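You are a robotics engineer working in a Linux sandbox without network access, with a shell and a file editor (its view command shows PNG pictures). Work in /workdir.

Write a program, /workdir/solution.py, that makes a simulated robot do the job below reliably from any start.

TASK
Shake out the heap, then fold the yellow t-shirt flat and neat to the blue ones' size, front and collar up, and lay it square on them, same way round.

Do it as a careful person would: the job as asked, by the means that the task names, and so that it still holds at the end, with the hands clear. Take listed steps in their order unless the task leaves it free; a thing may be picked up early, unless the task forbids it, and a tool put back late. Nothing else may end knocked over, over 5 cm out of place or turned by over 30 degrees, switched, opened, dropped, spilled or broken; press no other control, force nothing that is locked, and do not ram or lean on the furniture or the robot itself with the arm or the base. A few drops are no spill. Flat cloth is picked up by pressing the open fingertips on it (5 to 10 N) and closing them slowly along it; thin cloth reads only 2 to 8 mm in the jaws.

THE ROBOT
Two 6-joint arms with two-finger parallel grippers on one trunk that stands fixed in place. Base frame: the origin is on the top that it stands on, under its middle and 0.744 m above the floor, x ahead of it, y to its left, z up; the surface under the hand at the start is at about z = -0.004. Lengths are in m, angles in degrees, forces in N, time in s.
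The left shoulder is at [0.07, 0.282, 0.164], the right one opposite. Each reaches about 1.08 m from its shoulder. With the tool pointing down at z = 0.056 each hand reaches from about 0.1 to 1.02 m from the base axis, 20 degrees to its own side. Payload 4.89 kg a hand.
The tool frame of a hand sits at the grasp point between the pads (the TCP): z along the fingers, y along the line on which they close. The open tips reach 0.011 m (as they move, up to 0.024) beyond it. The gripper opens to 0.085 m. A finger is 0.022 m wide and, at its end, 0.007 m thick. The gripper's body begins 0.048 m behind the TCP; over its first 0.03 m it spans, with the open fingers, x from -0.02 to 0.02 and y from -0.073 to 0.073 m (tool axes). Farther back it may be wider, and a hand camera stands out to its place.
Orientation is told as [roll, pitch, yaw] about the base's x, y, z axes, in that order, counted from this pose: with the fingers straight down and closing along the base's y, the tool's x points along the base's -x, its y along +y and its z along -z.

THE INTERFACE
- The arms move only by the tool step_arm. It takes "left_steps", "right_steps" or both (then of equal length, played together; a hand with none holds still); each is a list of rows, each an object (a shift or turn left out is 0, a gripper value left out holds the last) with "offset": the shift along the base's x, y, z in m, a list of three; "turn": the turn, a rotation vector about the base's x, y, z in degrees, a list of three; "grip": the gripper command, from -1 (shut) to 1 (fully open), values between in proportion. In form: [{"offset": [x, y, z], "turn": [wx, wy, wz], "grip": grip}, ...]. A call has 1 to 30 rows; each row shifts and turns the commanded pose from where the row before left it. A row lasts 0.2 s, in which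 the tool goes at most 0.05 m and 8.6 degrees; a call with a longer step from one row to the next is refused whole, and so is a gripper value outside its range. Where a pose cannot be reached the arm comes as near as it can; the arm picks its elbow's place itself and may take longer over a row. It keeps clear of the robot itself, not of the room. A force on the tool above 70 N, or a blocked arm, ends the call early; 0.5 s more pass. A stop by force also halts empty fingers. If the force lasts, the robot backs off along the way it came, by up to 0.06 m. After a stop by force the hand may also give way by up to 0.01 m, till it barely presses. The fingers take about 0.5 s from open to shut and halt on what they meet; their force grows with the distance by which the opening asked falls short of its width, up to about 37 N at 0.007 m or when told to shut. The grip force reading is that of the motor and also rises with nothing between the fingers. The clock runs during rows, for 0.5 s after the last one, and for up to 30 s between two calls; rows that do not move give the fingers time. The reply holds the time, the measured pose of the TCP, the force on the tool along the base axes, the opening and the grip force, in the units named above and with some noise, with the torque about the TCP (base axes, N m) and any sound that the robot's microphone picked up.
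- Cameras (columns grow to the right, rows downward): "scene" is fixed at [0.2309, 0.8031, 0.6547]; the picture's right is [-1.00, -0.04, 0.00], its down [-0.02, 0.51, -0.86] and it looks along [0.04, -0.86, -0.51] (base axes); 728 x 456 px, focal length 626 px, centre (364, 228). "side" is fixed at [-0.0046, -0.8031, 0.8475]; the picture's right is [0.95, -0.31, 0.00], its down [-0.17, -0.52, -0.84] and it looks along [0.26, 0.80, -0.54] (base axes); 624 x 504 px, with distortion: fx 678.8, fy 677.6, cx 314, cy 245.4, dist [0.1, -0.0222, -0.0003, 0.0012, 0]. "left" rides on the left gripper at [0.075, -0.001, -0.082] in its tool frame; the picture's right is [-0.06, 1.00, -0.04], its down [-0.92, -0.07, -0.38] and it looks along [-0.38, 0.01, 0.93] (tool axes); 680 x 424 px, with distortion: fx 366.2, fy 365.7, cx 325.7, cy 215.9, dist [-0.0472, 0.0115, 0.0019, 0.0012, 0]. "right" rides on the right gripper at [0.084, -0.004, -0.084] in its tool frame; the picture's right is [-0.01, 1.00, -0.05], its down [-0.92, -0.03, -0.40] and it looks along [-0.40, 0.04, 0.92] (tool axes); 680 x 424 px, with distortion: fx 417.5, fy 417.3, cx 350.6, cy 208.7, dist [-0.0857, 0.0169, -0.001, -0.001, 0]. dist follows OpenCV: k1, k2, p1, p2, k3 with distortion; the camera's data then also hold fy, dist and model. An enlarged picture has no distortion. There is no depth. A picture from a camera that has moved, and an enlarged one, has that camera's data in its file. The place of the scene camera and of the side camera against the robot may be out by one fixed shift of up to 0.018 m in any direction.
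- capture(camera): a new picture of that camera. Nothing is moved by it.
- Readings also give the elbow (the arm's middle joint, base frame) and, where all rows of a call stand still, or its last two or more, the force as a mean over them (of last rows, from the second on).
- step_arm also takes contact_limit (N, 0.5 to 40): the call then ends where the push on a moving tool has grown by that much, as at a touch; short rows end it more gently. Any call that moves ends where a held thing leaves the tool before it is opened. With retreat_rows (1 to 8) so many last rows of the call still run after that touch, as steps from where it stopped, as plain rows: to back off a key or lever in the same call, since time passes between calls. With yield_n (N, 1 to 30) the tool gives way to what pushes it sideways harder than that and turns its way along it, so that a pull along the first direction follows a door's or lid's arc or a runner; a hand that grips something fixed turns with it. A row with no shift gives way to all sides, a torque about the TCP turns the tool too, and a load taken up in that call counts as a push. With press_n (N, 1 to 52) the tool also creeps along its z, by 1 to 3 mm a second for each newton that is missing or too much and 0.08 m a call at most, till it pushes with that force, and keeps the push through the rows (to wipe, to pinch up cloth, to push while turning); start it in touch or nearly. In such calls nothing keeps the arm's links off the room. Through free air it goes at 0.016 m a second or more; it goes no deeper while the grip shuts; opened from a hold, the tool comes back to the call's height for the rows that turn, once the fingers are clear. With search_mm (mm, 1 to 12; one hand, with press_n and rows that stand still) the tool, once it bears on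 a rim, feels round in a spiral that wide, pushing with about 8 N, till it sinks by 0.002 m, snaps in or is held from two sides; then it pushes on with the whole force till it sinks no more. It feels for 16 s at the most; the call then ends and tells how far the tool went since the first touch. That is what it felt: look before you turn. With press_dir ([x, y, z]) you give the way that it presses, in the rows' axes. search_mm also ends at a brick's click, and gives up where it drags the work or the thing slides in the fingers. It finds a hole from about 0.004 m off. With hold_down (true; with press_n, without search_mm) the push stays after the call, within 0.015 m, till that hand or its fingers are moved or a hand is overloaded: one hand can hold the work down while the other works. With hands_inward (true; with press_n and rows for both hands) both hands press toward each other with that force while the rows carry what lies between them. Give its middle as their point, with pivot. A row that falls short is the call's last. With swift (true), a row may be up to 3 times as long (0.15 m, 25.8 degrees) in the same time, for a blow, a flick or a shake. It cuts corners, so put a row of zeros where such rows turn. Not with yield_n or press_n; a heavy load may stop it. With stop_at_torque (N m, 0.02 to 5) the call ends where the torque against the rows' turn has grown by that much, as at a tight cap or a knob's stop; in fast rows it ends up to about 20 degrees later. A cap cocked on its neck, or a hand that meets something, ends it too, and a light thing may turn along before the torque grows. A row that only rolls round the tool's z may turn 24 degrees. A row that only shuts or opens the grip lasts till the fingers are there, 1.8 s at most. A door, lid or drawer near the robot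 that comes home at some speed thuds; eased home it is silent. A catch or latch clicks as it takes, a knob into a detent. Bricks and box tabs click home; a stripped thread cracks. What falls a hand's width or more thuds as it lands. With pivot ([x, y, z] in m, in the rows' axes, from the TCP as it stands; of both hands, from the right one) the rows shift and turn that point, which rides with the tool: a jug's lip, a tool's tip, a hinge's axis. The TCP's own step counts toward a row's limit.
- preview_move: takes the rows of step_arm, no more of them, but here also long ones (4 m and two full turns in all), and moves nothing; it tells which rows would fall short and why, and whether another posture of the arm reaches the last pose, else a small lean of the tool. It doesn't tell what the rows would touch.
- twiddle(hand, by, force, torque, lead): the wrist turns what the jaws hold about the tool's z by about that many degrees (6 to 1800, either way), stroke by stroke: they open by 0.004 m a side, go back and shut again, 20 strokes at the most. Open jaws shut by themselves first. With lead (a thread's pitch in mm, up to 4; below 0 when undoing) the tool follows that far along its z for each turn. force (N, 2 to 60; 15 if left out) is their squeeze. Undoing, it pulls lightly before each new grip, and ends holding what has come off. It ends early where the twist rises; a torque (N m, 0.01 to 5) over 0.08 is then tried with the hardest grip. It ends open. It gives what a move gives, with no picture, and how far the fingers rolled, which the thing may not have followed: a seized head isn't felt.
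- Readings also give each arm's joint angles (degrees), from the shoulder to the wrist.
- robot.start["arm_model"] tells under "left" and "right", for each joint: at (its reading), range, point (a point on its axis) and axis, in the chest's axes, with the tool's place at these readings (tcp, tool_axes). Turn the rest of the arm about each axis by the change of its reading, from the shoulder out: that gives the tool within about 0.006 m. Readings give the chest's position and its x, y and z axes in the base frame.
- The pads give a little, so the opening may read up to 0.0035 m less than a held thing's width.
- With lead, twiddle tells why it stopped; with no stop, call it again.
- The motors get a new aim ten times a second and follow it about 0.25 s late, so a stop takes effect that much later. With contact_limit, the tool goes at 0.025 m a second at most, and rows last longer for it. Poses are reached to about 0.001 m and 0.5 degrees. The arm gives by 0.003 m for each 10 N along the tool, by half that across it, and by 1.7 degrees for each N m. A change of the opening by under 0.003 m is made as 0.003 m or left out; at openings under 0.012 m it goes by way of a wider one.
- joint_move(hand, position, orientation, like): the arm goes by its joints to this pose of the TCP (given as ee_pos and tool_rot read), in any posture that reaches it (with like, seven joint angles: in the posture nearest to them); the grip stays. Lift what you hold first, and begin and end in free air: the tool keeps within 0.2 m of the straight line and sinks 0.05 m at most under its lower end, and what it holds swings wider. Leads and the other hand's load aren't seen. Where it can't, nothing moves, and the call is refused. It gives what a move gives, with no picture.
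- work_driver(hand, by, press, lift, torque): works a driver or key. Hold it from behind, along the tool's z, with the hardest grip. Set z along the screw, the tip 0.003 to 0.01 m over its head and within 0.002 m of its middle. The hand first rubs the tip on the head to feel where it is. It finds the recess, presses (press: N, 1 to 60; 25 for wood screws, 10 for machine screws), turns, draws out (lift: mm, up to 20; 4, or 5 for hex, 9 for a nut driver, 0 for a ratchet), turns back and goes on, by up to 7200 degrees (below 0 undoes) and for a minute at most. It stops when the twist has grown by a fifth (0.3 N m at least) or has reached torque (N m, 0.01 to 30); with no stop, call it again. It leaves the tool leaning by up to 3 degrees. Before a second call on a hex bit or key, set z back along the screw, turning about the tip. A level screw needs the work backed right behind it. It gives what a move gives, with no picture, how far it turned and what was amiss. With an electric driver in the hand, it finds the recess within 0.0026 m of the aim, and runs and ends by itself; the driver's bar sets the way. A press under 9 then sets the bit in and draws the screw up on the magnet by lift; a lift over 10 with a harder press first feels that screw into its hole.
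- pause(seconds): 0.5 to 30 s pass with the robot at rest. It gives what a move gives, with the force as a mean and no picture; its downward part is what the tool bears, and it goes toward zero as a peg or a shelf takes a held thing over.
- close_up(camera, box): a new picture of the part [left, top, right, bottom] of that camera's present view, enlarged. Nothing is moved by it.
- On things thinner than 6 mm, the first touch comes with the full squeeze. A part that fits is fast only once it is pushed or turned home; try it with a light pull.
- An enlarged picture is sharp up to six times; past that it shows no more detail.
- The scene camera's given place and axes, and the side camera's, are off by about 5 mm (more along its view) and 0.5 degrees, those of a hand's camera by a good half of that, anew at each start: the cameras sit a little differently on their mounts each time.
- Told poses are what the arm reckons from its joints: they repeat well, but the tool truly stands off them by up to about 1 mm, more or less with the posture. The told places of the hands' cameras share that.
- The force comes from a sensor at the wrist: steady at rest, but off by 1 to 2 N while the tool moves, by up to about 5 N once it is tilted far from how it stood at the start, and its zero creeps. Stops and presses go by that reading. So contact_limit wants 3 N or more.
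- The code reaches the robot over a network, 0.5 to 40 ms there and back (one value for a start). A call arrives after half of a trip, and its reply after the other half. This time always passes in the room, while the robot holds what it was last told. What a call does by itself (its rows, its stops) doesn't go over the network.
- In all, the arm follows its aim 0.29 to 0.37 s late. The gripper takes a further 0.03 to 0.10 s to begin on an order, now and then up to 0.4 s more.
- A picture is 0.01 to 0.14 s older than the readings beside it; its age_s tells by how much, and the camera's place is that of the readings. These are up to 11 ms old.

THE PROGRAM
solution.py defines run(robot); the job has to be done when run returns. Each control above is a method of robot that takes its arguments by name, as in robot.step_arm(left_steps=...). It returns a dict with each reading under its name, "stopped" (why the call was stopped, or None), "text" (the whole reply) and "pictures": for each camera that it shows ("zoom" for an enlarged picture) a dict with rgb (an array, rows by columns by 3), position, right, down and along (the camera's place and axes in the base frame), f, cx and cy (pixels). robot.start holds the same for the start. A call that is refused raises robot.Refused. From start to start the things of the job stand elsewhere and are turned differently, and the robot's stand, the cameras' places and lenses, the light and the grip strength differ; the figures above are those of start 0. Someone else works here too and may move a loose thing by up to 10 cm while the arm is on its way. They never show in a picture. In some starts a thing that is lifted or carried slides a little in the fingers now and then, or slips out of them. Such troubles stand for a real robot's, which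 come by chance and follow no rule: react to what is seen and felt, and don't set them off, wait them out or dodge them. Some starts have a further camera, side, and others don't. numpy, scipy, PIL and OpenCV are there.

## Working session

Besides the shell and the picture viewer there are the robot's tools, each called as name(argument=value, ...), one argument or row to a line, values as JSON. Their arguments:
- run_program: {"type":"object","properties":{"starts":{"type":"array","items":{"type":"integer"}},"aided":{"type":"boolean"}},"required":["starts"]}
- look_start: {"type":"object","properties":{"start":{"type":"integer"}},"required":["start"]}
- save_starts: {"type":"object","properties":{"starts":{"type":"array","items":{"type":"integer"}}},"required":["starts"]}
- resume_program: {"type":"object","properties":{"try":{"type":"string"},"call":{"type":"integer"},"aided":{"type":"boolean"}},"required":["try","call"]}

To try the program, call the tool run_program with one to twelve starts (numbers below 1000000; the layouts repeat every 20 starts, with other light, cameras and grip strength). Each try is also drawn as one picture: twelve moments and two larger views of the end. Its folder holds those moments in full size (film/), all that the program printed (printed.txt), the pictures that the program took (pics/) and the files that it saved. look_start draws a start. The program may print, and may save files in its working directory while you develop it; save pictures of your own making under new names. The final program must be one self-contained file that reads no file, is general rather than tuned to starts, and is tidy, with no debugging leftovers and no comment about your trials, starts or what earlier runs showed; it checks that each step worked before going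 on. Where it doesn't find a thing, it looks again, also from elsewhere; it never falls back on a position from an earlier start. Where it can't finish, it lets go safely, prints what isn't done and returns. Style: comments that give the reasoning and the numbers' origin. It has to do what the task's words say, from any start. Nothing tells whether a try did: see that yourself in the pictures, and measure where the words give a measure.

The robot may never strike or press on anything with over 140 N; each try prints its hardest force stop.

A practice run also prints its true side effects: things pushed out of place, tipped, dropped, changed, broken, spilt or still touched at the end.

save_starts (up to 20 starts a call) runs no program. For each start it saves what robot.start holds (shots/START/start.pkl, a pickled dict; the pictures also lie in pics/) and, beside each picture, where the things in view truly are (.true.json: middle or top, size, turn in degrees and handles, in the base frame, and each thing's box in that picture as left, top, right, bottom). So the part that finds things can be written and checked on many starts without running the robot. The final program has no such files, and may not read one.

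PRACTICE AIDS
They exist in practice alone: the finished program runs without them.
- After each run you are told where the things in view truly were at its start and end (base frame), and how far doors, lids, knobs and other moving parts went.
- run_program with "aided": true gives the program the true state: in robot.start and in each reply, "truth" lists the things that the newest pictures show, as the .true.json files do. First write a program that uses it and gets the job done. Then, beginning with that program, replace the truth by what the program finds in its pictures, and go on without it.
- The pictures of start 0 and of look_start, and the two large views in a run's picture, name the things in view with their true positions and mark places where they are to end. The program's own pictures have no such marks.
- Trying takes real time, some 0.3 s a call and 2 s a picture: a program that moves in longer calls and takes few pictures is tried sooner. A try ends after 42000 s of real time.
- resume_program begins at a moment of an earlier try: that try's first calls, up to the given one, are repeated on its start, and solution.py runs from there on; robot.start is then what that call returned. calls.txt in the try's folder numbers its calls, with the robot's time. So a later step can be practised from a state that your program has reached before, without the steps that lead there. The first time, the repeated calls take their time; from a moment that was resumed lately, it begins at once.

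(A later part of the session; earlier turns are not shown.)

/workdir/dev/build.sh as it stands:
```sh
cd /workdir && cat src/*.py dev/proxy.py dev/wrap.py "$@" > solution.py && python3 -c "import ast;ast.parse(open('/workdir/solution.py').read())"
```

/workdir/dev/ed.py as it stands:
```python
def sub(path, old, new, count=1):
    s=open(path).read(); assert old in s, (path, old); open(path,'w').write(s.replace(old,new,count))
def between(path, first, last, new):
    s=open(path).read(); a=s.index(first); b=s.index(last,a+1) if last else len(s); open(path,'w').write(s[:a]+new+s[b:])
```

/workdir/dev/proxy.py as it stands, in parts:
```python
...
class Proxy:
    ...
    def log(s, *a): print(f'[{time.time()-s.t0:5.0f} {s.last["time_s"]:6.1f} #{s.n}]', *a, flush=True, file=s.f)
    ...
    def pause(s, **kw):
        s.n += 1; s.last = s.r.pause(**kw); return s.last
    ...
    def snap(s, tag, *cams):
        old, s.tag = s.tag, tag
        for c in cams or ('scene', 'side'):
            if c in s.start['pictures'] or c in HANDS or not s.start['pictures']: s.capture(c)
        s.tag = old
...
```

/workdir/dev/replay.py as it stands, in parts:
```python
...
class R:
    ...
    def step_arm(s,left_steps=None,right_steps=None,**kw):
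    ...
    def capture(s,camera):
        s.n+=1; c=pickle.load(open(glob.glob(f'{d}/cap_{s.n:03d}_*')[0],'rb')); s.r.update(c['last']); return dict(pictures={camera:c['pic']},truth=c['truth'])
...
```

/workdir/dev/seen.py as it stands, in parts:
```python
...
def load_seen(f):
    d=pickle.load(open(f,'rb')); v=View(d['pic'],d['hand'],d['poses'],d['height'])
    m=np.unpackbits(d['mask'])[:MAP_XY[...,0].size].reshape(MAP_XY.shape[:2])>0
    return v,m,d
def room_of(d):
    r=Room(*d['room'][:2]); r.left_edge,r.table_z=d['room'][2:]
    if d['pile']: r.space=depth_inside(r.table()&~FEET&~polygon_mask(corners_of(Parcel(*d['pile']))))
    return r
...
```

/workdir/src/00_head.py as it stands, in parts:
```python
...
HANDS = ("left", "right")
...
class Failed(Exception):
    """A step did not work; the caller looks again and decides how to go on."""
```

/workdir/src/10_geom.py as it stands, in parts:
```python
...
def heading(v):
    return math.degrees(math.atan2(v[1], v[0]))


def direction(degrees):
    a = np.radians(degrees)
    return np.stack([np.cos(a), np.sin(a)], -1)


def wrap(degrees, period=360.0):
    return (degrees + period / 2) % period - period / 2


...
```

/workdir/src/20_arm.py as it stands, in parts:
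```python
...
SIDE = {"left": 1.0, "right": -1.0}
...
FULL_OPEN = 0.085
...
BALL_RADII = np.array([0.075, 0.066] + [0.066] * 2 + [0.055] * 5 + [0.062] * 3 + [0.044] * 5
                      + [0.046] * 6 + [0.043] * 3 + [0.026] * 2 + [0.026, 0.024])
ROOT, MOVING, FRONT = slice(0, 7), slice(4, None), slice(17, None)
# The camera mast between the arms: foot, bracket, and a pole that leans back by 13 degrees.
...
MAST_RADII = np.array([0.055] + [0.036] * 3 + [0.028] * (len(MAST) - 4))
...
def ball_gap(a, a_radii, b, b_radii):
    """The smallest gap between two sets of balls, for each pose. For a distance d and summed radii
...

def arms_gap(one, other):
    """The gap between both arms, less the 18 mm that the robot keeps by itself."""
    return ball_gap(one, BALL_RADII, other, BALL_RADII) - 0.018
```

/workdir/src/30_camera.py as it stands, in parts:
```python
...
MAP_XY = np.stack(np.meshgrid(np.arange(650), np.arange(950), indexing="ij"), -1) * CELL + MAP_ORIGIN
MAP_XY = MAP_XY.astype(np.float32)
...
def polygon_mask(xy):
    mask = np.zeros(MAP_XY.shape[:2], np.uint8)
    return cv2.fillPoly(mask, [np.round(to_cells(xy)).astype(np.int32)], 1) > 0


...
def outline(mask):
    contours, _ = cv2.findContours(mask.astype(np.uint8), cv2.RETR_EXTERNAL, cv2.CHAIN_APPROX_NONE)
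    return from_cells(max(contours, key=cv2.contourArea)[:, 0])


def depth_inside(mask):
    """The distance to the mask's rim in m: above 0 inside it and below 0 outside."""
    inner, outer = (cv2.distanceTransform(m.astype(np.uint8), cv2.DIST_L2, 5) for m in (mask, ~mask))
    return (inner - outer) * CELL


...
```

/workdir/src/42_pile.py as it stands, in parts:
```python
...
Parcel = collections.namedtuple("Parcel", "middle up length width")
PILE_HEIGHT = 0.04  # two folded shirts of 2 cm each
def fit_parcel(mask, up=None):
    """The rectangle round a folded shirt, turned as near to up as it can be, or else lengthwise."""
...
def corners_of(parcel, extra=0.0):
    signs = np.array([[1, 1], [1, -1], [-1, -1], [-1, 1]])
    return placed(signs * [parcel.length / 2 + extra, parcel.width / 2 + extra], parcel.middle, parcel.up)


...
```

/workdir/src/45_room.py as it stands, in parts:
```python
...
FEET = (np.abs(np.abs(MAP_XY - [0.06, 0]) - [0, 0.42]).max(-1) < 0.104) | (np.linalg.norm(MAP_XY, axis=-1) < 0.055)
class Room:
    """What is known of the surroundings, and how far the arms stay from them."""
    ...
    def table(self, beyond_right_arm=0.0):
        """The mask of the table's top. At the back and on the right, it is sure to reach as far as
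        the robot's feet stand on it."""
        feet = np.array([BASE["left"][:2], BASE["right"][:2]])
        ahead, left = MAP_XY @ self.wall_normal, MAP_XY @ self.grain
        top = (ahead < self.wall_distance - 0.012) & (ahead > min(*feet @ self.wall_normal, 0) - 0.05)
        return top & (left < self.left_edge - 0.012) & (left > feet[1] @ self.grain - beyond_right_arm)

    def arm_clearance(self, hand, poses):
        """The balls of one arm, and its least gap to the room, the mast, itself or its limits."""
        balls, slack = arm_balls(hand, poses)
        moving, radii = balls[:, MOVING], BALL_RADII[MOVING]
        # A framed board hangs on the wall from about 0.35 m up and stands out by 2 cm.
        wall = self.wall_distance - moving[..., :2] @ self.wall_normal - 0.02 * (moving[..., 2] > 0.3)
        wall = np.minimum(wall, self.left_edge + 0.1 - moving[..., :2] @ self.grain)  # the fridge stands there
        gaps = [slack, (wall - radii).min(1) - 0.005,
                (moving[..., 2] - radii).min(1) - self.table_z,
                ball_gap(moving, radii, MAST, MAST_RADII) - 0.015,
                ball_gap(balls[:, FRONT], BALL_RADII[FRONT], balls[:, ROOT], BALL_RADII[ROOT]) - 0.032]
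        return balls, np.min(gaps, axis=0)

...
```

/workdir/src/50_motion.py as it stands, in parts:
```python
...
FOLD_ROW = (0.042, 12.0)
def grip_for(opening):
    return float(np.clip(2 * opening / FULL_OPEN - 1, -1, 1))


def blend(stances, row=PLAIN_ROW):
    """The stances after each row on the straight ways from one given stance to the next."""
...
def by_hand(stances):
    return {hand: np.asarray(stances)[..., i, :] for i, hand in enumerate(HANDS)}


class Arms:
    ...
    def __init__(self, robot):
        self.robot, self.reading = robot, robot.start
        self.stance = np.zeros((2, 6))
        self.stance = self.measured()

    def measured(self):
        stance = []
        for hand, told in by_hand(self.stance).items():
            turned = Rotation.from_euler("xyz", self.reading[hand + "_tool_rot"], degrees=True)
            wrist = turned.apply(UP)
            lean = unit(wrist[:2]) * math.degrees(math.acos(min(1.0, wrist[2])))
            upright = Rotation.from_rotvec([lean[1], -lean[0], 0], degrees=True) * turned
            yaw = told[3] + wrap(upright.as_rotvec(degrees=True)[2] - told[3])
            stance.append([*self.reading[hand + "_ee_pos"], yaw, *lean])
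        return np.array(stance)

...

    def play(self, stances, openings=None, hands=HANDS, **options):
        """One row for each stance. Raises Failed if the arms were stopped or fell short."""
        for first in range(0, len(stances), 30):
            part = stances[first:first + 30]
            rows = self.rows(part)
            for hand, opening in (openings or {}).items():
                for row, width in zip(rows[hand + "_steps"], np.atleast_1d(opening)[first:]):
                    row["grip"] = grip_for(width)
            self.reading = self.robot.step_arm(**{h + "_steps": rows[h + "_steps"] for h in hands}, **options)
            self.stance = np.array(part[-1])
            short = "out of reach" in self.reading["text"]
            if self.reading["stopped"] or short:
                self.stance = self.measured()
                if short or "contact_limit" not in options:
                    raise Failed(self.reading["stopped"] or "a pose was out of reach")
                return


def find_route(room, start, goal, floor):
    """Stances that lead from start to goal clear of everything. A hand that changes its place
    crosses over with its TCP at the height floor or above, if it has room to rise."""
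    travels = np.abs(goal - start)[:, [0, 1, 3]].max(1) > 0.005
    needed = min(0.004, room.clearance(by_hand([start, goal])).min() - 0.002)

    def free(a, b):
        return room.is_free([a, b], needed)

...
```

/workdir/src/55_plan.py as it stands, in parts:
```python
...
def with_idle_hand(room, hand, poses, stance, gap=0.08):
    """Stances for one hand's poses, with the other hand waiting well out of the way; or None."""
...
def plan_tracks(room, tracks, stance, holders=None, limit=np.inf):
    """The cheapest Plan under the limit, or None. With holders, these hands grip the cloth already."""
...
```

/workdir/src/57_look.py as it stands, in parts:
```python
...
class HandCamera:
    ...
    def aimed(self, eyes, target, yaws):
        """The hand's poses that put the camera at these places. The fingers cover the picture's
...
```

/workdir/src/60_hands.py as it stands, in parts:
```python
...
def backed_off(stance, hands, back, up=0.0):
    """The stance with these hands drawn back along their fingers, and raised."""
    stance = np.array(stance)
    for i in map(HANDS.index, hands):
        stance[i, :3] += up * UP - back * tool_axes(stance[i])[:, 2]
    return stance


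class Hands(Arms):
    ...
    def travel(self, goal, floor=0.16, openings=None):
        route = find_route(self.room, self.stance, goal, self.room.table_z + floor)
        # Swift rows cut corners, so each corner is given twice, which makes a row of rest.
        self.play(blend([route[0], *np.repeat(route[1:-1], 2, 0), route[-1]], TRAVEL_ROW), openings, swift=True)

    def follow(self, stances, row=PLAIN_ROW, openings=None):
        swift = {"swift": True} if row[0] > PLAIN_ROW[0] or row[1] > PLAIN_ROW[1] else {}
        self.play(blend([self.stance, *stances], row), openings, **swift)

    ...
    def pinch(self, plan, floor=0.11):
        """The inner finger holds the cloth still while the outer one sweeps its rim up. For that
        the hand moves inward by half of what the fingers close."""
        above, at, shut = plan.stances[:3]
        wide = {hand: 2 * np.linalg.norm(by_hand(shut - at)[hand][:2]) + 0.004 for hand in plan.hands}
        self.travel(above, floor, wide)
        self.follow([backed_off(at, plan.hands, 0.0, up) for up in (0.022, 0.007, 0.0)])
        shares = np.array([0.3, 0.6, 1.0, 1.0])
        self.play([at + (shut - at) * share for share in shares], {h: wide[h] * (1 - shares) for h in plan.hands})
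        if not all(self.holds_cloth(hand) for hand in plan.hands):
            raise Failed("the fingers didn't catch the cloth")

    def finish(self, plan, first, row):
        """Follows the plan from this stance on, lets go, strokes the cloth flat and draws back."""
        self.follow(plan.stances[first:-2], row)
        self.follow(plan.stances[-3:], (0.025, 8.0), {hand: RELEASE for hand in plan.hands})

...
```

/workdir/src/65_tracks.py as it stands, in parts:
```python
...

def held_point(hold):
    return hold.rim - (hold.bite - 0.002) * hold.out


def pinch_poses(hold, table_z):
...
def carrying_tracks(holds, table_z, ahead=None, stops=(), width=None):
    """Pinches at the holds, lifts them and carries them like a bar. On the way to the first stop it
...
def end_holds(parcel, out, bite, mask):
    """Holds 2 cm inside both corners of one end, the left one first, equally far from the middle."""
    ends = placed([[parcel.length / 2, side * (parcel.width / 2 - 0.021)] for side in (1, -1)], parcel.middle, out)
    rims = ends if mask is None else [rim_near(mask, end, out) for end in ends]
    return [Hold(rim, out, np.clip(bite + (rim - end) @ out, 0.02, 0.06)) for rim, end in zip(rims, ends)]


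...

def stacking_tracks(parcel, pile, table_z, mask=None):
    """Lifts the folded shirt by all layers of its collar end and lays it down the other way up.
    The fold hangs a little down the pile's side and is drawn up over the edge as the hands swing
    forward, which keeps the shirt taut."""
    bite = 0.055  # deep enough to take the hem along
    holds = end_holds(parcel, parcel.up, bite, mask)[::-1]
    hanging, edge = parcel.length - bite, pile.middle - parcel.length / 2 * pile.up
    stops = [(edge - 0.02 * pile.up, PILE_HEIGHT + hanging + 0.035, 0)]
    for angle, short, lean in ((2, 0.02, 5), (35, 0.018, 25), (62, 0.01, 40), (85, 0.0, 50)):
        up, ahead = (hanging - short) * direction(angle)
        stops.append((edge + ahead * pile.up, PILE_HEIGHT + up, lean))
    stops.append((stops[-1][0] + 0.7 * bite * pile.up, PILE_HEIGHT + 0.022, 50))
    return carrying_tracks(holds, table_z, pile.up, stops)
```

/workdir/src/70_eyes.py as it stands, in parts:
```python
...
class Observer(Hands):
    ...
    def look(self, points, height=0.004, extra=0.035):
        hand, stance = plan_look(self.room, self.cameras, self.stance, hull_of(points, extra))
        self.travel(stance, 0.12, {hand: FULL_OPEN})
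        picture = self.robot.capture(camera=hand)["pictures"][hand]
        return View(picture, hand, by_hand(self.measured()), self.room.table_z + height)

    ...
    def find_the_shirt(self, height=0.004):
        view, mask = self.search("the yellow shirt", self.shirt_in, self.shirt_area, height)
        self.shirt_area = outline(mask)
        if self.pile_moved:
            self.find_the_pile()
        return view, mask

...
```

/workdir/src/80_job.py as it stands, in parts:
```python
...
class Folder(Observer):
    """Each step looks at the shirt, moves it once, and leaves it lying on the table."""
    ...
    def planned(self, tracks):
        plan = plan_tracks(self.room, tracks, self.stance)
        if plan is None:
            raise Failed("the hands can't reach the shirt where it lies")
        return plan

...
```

View /workdir/my/m.png

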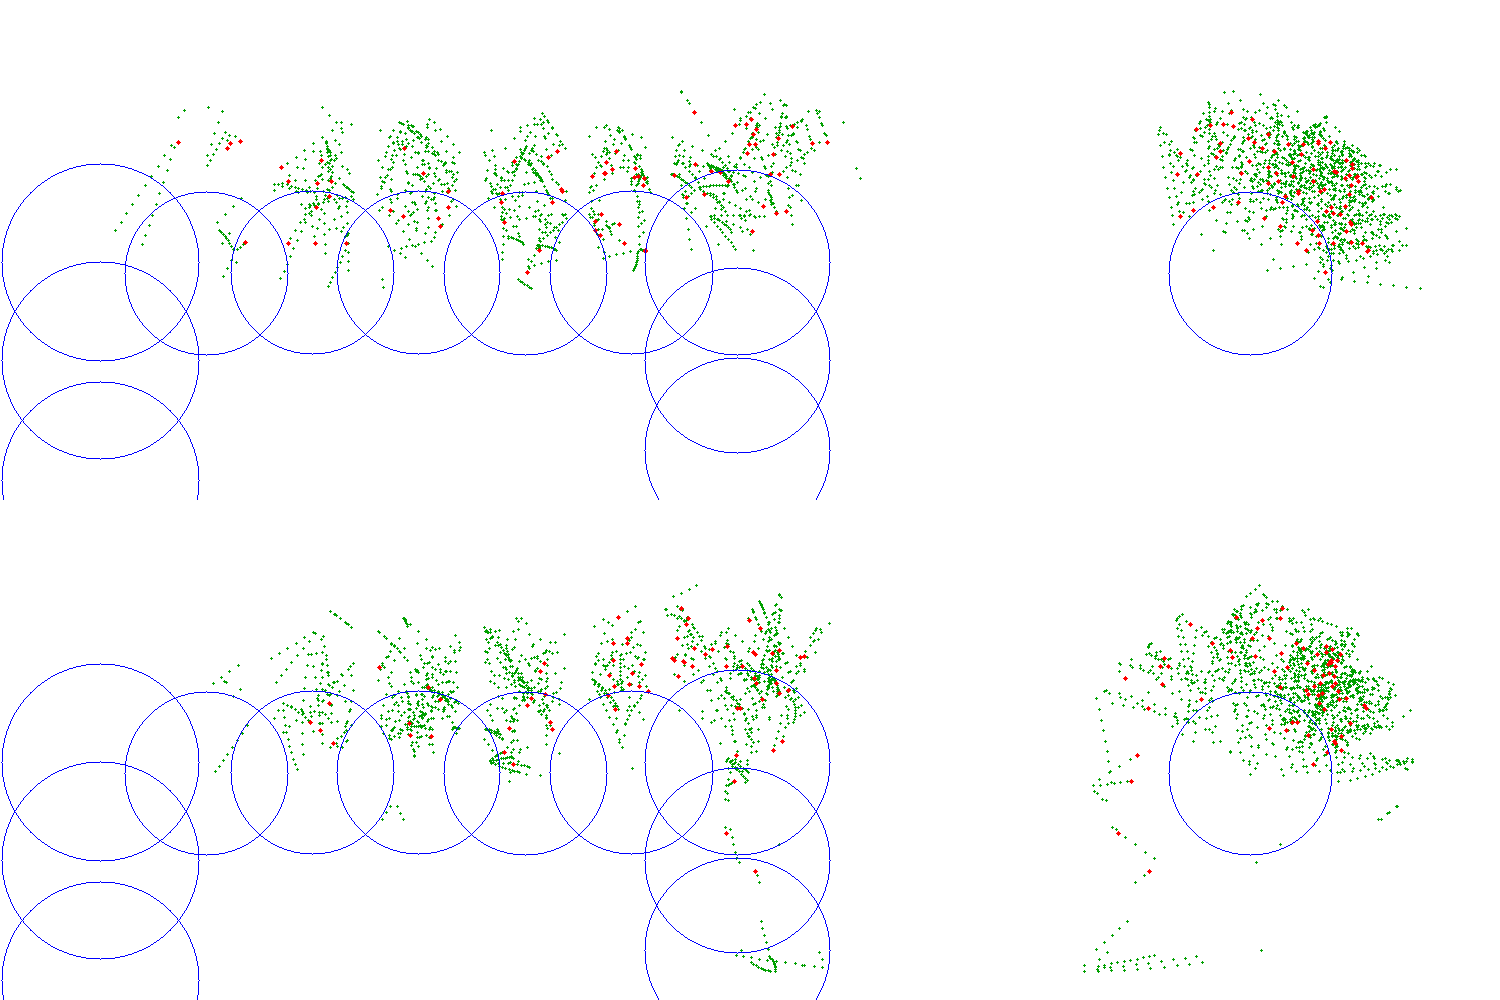

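```bash
cd /workdir && cat > /tmp/e.py <<'EOF'
exec(open('dev/ed.py').read())
sub('src/20_arm.py','ROOT, MOVING, FRONT =','''# Its own parts the robot keeps farther apart than that, as preview_move tells: most at the big joints.
KEEP_OUT = BALL_RADII + ([0.03] + [0.04] * 4 + [0.03, 0.022, 0.028] + [0.04] * 4 + [0.016] * 7 + [0.008] * 11)
ROOT, MOVING, FRONT =''')
between('src/20_arm.py','def arms_gap',None,'''def arms_gap(one, other):
    return ball_gap(one, KEEP_OUT, other, KEEP_OUT)


''')
sub('src/45_room.py','MAST, MAST_RADII) - 0.015','MAST, MAST_RADII) - 0.018')
sub('src/45_room.py','BALL_RADII[FRONT], balls[:, ROOT], BALL_RADII[ROOT]) - 0.032','KEEP_OUT[FRONT], balls[:, ROOT], KEEP_OUT[ROOT])')
sub('src/50_motion.py','''        self.stance = np.zeros((2, 6))
''','')
sub('src/50_motion.py','for hand, told in by_hand(self.stance).items():','for hand in HANDS:')
sub('src/50_motion.py','''            yaw = told[3] + wrap(upright.as_rotvec(degrees=True)[2] - told[3])
''','''            joints = self.reading[hand + "_joint angles"]
            yaw = SIDE[hand] * (joints[-1] - joints[0])  # roughly; this tells which full turn is meant
            yaw += wrap(upright.as_rotvec(degrees=True)[2] - yaw)
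''')
between('src/50_motion.py','    def play(','def find_route','''    def play(self, stances, openings=None, hands=HANDS, retries=2, **options):
        """One row for each stance. Raises Failed if the arms are stopped or keep falling short."""
        for first in range(0, len(stances), 30):
            part = np.array(stances[first:first + 30])
            rows = self.rows(part)
            for hand, opening in (openings or {}).items():
                for row, width in zip(rows[hand + "_steps"], np.atleast_1d(opening)[first:]):
                    row["grip"] = grip_for(width)
            self.reading = self.robot.step_arm(**{h + "_steps": rows[h + "_steps"] for h in hands}, **options)
            stopped, short = self.reading["stopped"], "out of reach" in self.reading["text"]
            self.stance = self.measured() if stopped or short else part[-1]
            if short and retries and not stopped:
                # In a long row one hand may run up on the place that the other is just leaving.
                reached = first + np.abs((part - self.stance) * [1, 1, 1, 0.005, 0.005, 0.005]).sum((1, 2)).argmin()
                rest = blend([self.stance, *stances[min(reached + 1, len(stances) - 1):]], (0.02, 5.0))
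                self.play(rest, {h: np.ravel(o)[-1] for h, o in (openings or {}).items()}, hands, retries - 1, **options)
            elif short or (stopped and "contact_limit" not in options):
                raise Failed(stopped or "a pose was out of reach")
            if stopped or short:
                return


''')
EOF
python3 /tmp/e.py; python3 dev/seen.py 3 0.24 2.6 runs/014_start78/seen_0{84,91}* runs/014_start64/seen_0{71,78}* runs/014_start68/seen_0{84,91}*; cp my/m.png my/m1.png; python3 - <<'EOF'
import cv2,glob
print(sorted(glob.glob('/workdir/runs/014_start78/film/*')), sorted(glob.glob('/workdir/runs/014_start78/pics/*png'))[-2:])
im=cv2.imread(sorted(glob.glob('/workdir/runs/014_start78/pics/*png'))[-1]); cv2.imwrite('/workdir/my/m.png',cv2.resize(im[50:290,190:470],None,fx=3.5,fy=3.5,interpolation=cv2.INTER_CUBIC))
EOF
```

```text
['/workdir/runs/014_start78/film/00_0s.png', '/workdir/runs/014_start78/film/01_19s.png', '/workdir/runs/014_start78/film/02_30s.png', '/workdir/runs/014_start78/film/03_46s.png', '/workdir/runs/014_start78/film/04_62s.png', '/workdir/runs/014_start78/film/05_72s.png', '/workdir/runs/014_start78/film/06_105s.png', '/workdir/runs/014_start78/film/07_116s.png', '/workdir/runs/014_start78/film/08_131s.png', '/workdir/runs/014_start78/film/09_157s.png', '/workdir/runs/014_start78/film/10_179s.png', '/workdir/runs/014_start78/film/11_203s.png'] ['/workdir/runs/014_start78/pics/114_right.png', '/workdir/runs/014_start78/pics/124_right.png']
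```

View /workdir/my/m1.png

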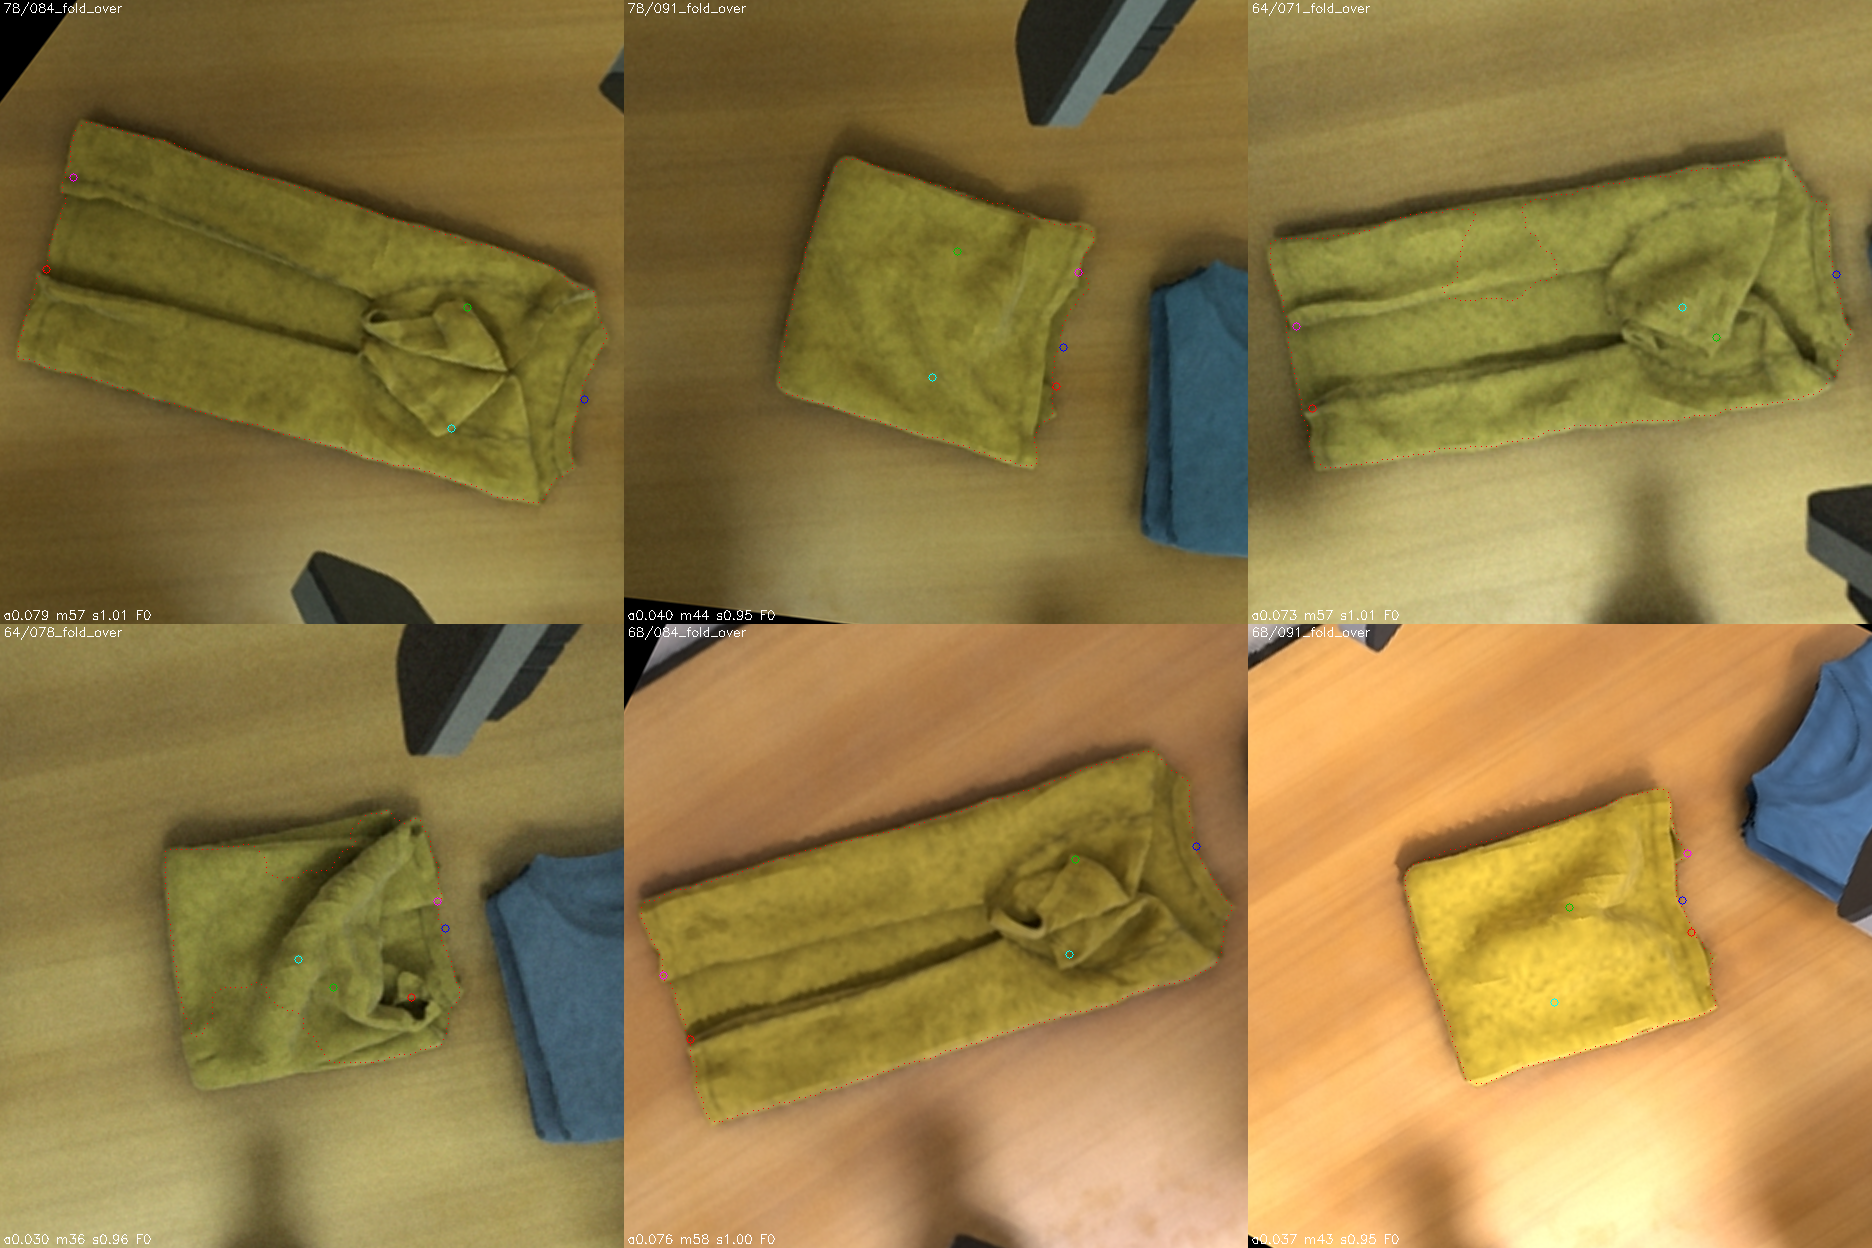

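View /workdir/my/m.png

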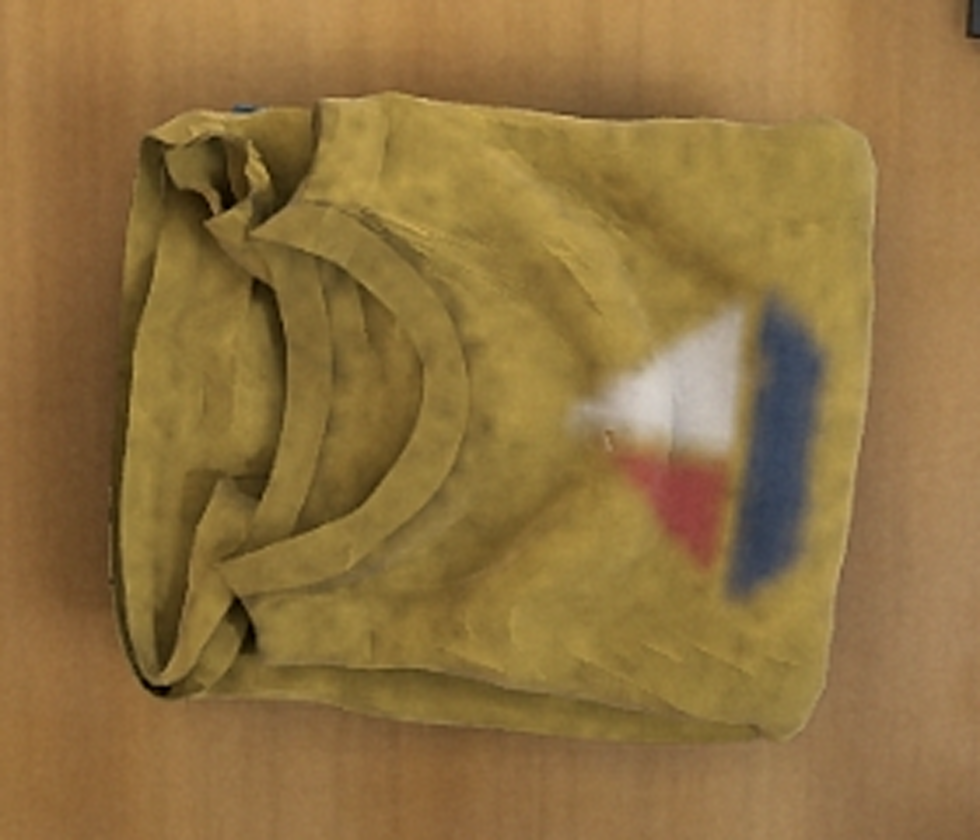

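```bash
cd /workdir && cat > dev/res.py <<'EOF'

import glob
def setup(robot, tr, call):
    f = [f for f in sorted(glob.glob(f'/workdir/runs/{tr}/seen_*yellow*')) if int(f.split('seen_')[1][:3]) <= call][-1]; d = pickle.load(open(f, 'rb'))
    robot.last = robot.pause(seconds=0.5); robot.start = dict(robot.last, pictures={h: robot.capture(h)['pictures'][h] for h in HANDS})
    robot.start['pictures'].update({c: 1 for c in ('scene', 'side') if c in pickle.load(open(f'/workdir/runs/{tr}/start.pkl', 'rb')).get('pictures', {})})
    b = Folder(robot); b.room = Room(*d['room'][:2]); b.room.left_edge, b.room.table_z = d['room'][2:]; b.pile = Parcel(*d['pile'])
    b.room.space = depth_inside(b.room.table() & ~FEET & ~polygon_mask(corners_of(b.pile)))
    b.shirt_area = outline(np.unpackbits(d['mask'])[:MAP_XY[..., 0].size].reshape(MAP_XY.shape[:2]) > 0)
    return b
def oblique(b, robot, xy, z, tag, n=2):
    """low views of a place, for judging the thickness"""
    done = []
    for a in (0, 90, 180, 270, 45, 135, 225, 315):
        for hand in HANDS[::-1]:
            if a in done or len(done) >= n: continue
            t = np.array([*xy, z]); d = direction(heading(b.pile.up) + a)
            p = b.cameras[hand].aimed(np.array([t + [*(0.24 * d), 0.17]]), t, [wrap(heading(-d))])
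            if b.room.arm_clearance(hand, p)[1][0] < 0.015: continue
            st = with_idle_hand(b.room, hand, p, b.stance, 0.15)
            if st is None: continue
            b.travel(st[0], 0.16, {hand: FULL_OPEN}); robot.snap(tag, hand); done.append(a)
EOF
cat > /tmp/e.py <<'EOF'
exec(open('dev/ed.py').read())
between('src/65_tracks.py','def stacking_tracks',None,'''def stacking_tracks(parcel, pile, table_z, mask=None):
    """Lifts the folded shirt by its fold and lays it down the other way up. The collar and the hem
    hang a little down the pile's side and are drawn up over its edge as the hands swing away from
    there, which keeps the shirt taut."""
    holds, ahead = end_holds(parcel, -parcel.up, FOLD_BITE, mask)[::-1], -pile.up
    hanging, edge = parcel.length - FOLD_BITE / 2, pile.middle - parcel.length / 2 * ahead
    stops = [(edge - 0.03 * ahead, PILE_HEIGHT + hanging + 0.035, 0)]
    for angle, short, lean in ((-3, 0.02, 0), (30, 0.02, 25), (60, 0.012, 45), (85, 0.003, 60)):
        up, forward = (hanging - short) * direction(angle)
        stops.append((edge + forward * ahead, PILE_HEIGHT + up, lean))
    stops.append((stops[-1][0] + 0.7 * FOLD_BITE * ahead, PILE_HEIGHT + 0.012, 60))
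    return carrying_tracks(holds, table_z, ahead, stops)
''')
sub('src/65_tracks.py','\n\n\ndef held_point','\nFOLD_BITE = 0.036\n\n\ndef held_point')
sub('src/60_hands.py','''        shares = np.array([0.3, 0.6, 1.0, 1.0])
        self.play([at + (shut - at) * share for share in shares], {h: wide[h] * (1 - shares) for h in plan.hands})
''','''        # The last squeeze drives cloth under the fingertips, so the hand eases off the table for it.
        shares, rises = np.array([0.25, 0.5, 0.75, 1.0, 1.0]), (0, 0, 0, 0.002, 0.004)
        self.play([backed_off(at + (shut - at) * share, plan.hands, 0.0, up) for share, up in zip(shares, rises)],
                  {hand: wide[hand] * (1 - shares) for hand in plan.hands})
''')
EOF
python3 /tmp/e.py; cat > dev/e11.py <<'EOF'
def do_stack(b, robot, mask, parcel):
    plan = b.planned(stacking_tracks(parcel, b.pile, b.room.table_z, mask)); robot.log(np.round(plan.stances, 3).reshape(-1, 12).tolist())
    b.pinch(plan); robot.snap('shut', *HANDS)
    b.follow(plan.stances[3:7], FOLD_ROW); robot.snap('hang', 'side', 'scene', 'left')
    b.follow(plan.stances[7:-2], (0.03, 8.3)); robot.snap('over', 'side', 'scene', 'left')
    b.finish(plan, -3, (0.03, 8.3)); robot.tag = 'end'
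    v = b.look(corners_of(b.pile), PILE_HEIGHT + 0.015); oblique(b, robot, b.pile.middle, 0.04, 'obl')
def dev_run(robot):
    b = setup(robot, '014_start78', 91)
    v, mask = b.find_the_shirt(0.012); parcel = fit_parcel(mask, direction(-100)); robot.log(parcel, b.pile)
    do_stack(b, robot, mask, parcel)
EOF
sh dev/build.sh dev/res.py dev/e11.py; cat > /tmp/t.py <<'EOF'
exec(open('/workdir/dev/seen.py').read().split("if __name__")[0])
v,m,d=load_seen(glob.glob('runs/014_start78/seen_091*')[0]); r=room_of(d); p=fit_parcel(m,direction(-100)); print(p)
pl=plan_tracks(r,stacking_tracks(p,Parcel(*d['pile']),r.table_z,m),d['stance']); print(pl and (pl.cost,pl.stances.reshape(-1,12)))
EOF
python3 /tmp/t.py
```

```text
Parcel(middle=array([0.383, 0.069]), up=array([-0.284, -0.959]), length=np.float64(0.21472860239182812), width=np.float64(0.18877994238237938))
(np.float64(14.537706141901825), array([[  0.34 ,   0.183,   0.069, -16.5  ,   0.   ,   0.   ,   0.491,   0.14 ,   0.07 , 163.5  ,   9.588,  -2.84 ],
       [  0.34 ,   0.183,   0.019, -16.5  ,   0.   ,   0.   ,   0.486,   0.142,   0.02 , 163.5  ,   9.588,  -2.84 ],
       [  0.334,   0.16 ,   0.02 , -16.5  ,   0.   ,   0.   ,   0.478,   0.117,   0.021, 163.5  ,   9.588,  -2.84 ],
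       [  0.322,   0.122,   0.171, -16.5  ,   0.   ,   0.   ,   0.467,   0.079,   0.172, 163.5  ,   9.588,  -2.84 ],
       [  0.362,   0.079,   0.292, -41.25 ,   0.   ,   0.   ,   0.476,  -0.021,   0.294, 138.75 ,   7.518,  -6.593],
       [  0.402,  -0.015,   0.292, -66.75 ,   0.   ,   0.   ,   0.461,  -0.153,   0.294, 113.25 ,   3.947,  -9.188],
       [  0.446,  -0.118,   0.292, -91.5  ,   0.   ,  -0.   ,   0.442,  -0.269,   0.294,  88.5  ,  -0.262,  -9.997],
       [  0.425,  -0.117,   0.237, -91.5  ,   0.   ,  -0.   ,   0.421,  -0.268,   0.239,  88.5  ,  -0.262,  -9.997],
       [  0.319,  -0.114,   0.215, -91.5  , -19.993,   0.524,   0.316,  -0.265,   0.216,  88.5  , -17.576,  -9.543],
       [  0.244,  -0.107,   0.155, -91.5  , -30.147,  13.422,   0.244,  -0.259,   0.154,  88.5  , -19.993,   0.524],
       [  0.211,  -0.099,   0.079, -91.5  , -31.664,  33.367,   0.21 ,  -0.249,   0.081,  88.5  , -22.716,  23.937],
       [  0.186,  -0.099,   0.08 , -91.5  , -31.664,  33.367,   0.185,  -0.248,   0.08 ,  88.5  , -22.716,  23.937],
       [  0.171,  -0.083,   0.121, -91.5  , -31.664,  33.367,   0.174,  -0.237,   0.125,  88.5  , -22.716,  23.937]]))
```

```bash
cd /workdir && ls && wc -l src/*.py && cat dev/e11.py dev/res.py dev/wrap.py dev/proxy.py
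```

```text
dev
my
old
pics
runs
shots
solution.py
src
start0
   19 src/00_head.py
   49 src/10_geom.py
   78 src/20_arm.py
  130 src/30_camera.py
   24 src/40_table.py
   45 src/42_pile.py
   78 src/44_shirt.py
   46 src/45_room.py
   95 src/46_shape.py
  127 src/50_motion.py
  127 src/55_plan.py
   61 src/57_look.py
   76 src/60_hands.py
   96 src/65_tracks.py
   88 src/67_places.py
  103 src/70_eyes.py
  197 src/80_job.py
 1439 total
def do_stack(b, robot, mask, parcel):
    plan = b.planned(stacking_tracks(parcel, b.pile, b.room.table_z, mask)); robot.log(np.round(plan.stances, 3).reshape(-1, 12).tolist())
    b.pinch(plan); robot.snap('shut', *HANDS)
    b.follow(plan.stances[3:7], FOLD_ROW); robot.snap('hang', 'side', 'scene', 'left')
    b.follow(plan.stances[7:-2], (0.03, 8.3)); robot.snap('over', 'side', 'scene', 'left')
    b.finish(plan, -3, (0.03, 8.3)); robot.tag = 'end'
    v = b.look(corners_of(b.pile), PILE_HEIGHT + 0.015); oblique(b, robot, b.pile.middle, 0.04, 'obl')
def dev_run(robot):
    b = setup(robot, '014_start78', 91)
    v, mask = b.find_the_shirt(0.012); parcel = fit_parcel(mask, direction(-100)); robot.log(parcel, b.pile)
    do_stack(b, robot, mask, parcel)

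import glob
def setup(robot, tr, call):
    f = [f for f in sorted(glob.glob(f'/workdir/runs/{tr}/seen_*yellow*')) if int(f.split('seen_')[1][:3]) <= call][-1]; d = pickle.load(open(f, 'rb'))
    robot.last = robot.pause(seconds=0.5); robot.start = dict(robot.last, pictures={h: robot.capture(h)['pictures'][h] for h in HANDS})
    robot.start['pictures'].update({c: 1 for c in ('scene', 'side') if c in pickle.load(open(f'/workdir/runs/{tr}/start.pkl', 'rb')).get('pictures', {})})
    b = Folder(robot); b.room = Room(*d['room'][:2]); b.room.left_edge, b.room.table_z = d['room'][2:]; b.pile = Parcel(*d['pile'])
    b.room.space = depth_inside(b.room.table() & ~FEET & ~polygon_mask(corners_of(b.pile)))
    b.shirt_area = outline(np.unpackbits(d['mask'])[:MAP_XY[..., 0].size].reshape(MAP_XY.shape[:2]) > 0)
    return b
def oblique(b, robot, xy, z, tag, n=2):
    """low views of a place, for judging the thickness"""
    done = []
    for a in (0, 90, 180, 270, 45, 135, 225, 315):
        for hand in HANDS[::-1]:
            if a in done or len(done) >= n: continue
            t = np.array([*xy, z]); d = direction(heading(b.pile.up) + a)
            p = b.cameras[hand].aimed(np.array([t + [*(0.24 * d), 0.17]]), t, [wrap(heading(-d))])
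            if b.room.arm_clearance(hand, p)[1][0] < 0.015: continue
            st = with_idle_hand(b.room, hand, p, b.stance, 0.15)
            if st is None: continue
            b.travel(st[0], 0.16, {hand: FULL_OPEN}); robot.snap(tag, hand); done.append(a)

# ---- development wrapper: logs and keeps what the program saw
import traceback
_run = run
def _short(x):
    if isinstance(x, np.ndarray): return np.round(x, 3).tolist() if x.size < 13 else f'<{x.shape}>'
    if isinstance(x, (float, np.floating)): return round(float(x), 3)
    if isinstance(x, (tuple, list)): return [_short(y) for y in x] if len(x) < 8 else f'<{len(x)}>'
    return x if isinstance(x, (int, str, bool, type(None), np.bool_)) else type(x).__name__
def run(robot):
    robot = Proxy(robot); G = globals(); state = {}
    def traced(owner, name, tag=False):
        f = G[name] if owner is None else getattr(owner, name)
        def g(*a, **k):
            t = time.process_time()
            if tag: robot.tag = name; robot.log('>>', name, *[_short(x) for x in a[1:] if not isinstance(x, View) and not (isinstance(x, np.ndarray) and x.size > 12)])
            r = f(*a, **k); robot.log('==', name, _short(r), f'cpu {time.process_time() - t:.1f}'); return r
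        G.__setitem__(name, g) if owner is None else setattr(owner, name, g)
    for n in TRACE_F: traced(None, n)
    for n in TRACE_M: traced(Folder, n)
    for n in TRACE_T: traced(Folder, n, True)
    old = Folder.search
    def search(self, what, *a):
        v, m = old(self, what, *a); state['self'] = self
        with open(f'seen_{robot.n:03d}_{what.split()[1]}_{robot.tag}.pkl', 'wb') as f:
            pickle.dump(dict(pic=v.picture, hand=v.hand, poses=v.poses, height=self.room.table_z + a[-1], mask=np.packbits(m), truth=dict(robot.truth), stance=self.stance, pile=self.pile and tuple(self.pile),
                             room=(self.room.wall_normal, self.room.wall_distance, self.room.left_edge, self.room.table_z)), f)
        if robot.last['time_s'] - robot.start['time_s'] > SIM_LIMIT or os.path.exists('/workdir/STOP'): raise KeyboardInterrupt
        return v, m
    Folder.search = search
    for n, cams in SNAPS.items():
        def mk(f, n=n, cams=cams):
            def g(self, *a, **k):
                try: return f(self, *a, **k)
                finally: robot.snap(n, *cams)
            return g
        setattr(Folder, n, mk(getattr(Folder, n)))
    try: G.get('dev_run', _run)(robot)
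    except KeyboardInterrupt: robot.log('TIME LIMIT')
    except Exception: robot.log('EXC', traceback.format_exc())
    robot.log('END')
TRACE_F = ['fit_pile']
TRACE_M = ['best_laying', 'pull_taut', 'ready_to_fold', 'planned']
TRACE_T = ['draw_out', 'spread_by_ends', 'lay_flat', 'recover', 'fold_over', 'stack']
SNAPS = {'shake': ('scene',)}
SIM_LIMIT = 190

import os, pickle, time
def start_no(): return int(os.getcwd().split('start')[-1].split('_')[0])
class Proxy:
    def __init__(s, r):
        s.r = r; s.start = r.start; s.Refused = r.Refused; s.t0 = time.time(); s.n = 0; s.f = open('log.txt', 'w'); s.last = r.start; s.tag = ''
        s.truth = {}; s.note(r.start)
        pickle.dump(r.start, open('start.pkl', 'wb'))
    def note(s, r):
        tr = r.get('truth') or []
        for t in tr:
            if 'yellow' in t['name']: s.truth['shirt'] = t
        bl = sorted([t for t in tr if 'blue' in t['name']], key=lambda t: -t['top_z'])
        if bl: s.truth['pile'] = bl[0]
    def log(s, *a): print(f'[{time.time()-s.t0:5.0f} {s.last["time_s"]:6.1f} #{s.n}]', *a, flush=True, file=s.f)
    def step_arm(s, **kw):
        r = s.last = s.r.step_arm(**kw); s.n += 1
        n = len(kw.get('left_steps') or kw.get('right_steps'))
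        extra = [l for l in r['text'].split('\n') if not l.startswith(('time_s', 'left_', 'right_', 'chest', 'left joints', 'right joints'))]
        s.log(f'  {n}r', *[f'{k}={v}' for k, v in kw.items() if 'steps' not in k], *[f"{h[0]}:{r[h+'_ee_pos']} F{r[h+'_ft_force']} o{r[h+'_opening']*1000:.1f}".replace(', ', ',') for h in HANDS], *extra)
        return r
    def preview_move(s, **kw):
        s.n += 1; return s.r.preview_move(**kw)
    def pause(s, **kw):
        s.n += 1; s.last = s.r.pause(**kw); return s.last
    def capture(s, camera):
        r = s.r.capture(camera=camera); s.n += 1; s.note(r)
        with open(f'cap_{s.n:03d}_{camera}_{s.tag}.pkl', 'wb') as f: pickle.dump({'pic': r['pictures'][camera], 'truth': r.get('truth'), 'last': {k: v for k, v in s.last.items() if k != 'pictures'}}, f)
        t = s.truth.get('shirt')
        s.log('  cap', camera, s.tag, *([t['own_corners'], t['neck'], t['lies_open'], t['top_z']] if t and r.get('truth') else []))
        return r
    def snap(s, tag, *cams):
        old, s.tag = s.tag, tag
        for c in cams or ('scene', 'side'):
            if c in s.start['pictures'] or c in HANDS or not s.start['pictures']: s.capture(c)
        s.tag = old
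    def close_up(s, camera, box):
        r = s.r.close_up(camera=camera, box=box); s.n += 1
        with open(f'cap_{s.n:03d}_{camera}_zoom{s.tag}.pkl', 'wb') as f: pickle.dump({'pic': r['pictures']['zoom'], 'truth': r.get('truth'), 'last': {k: v for k, v in s.last.items() if k != 'pictures'}}, f)
        s.log('  zoom', camera, box, r['pictures']['zoom']['rgb'].shape)
        return r
```

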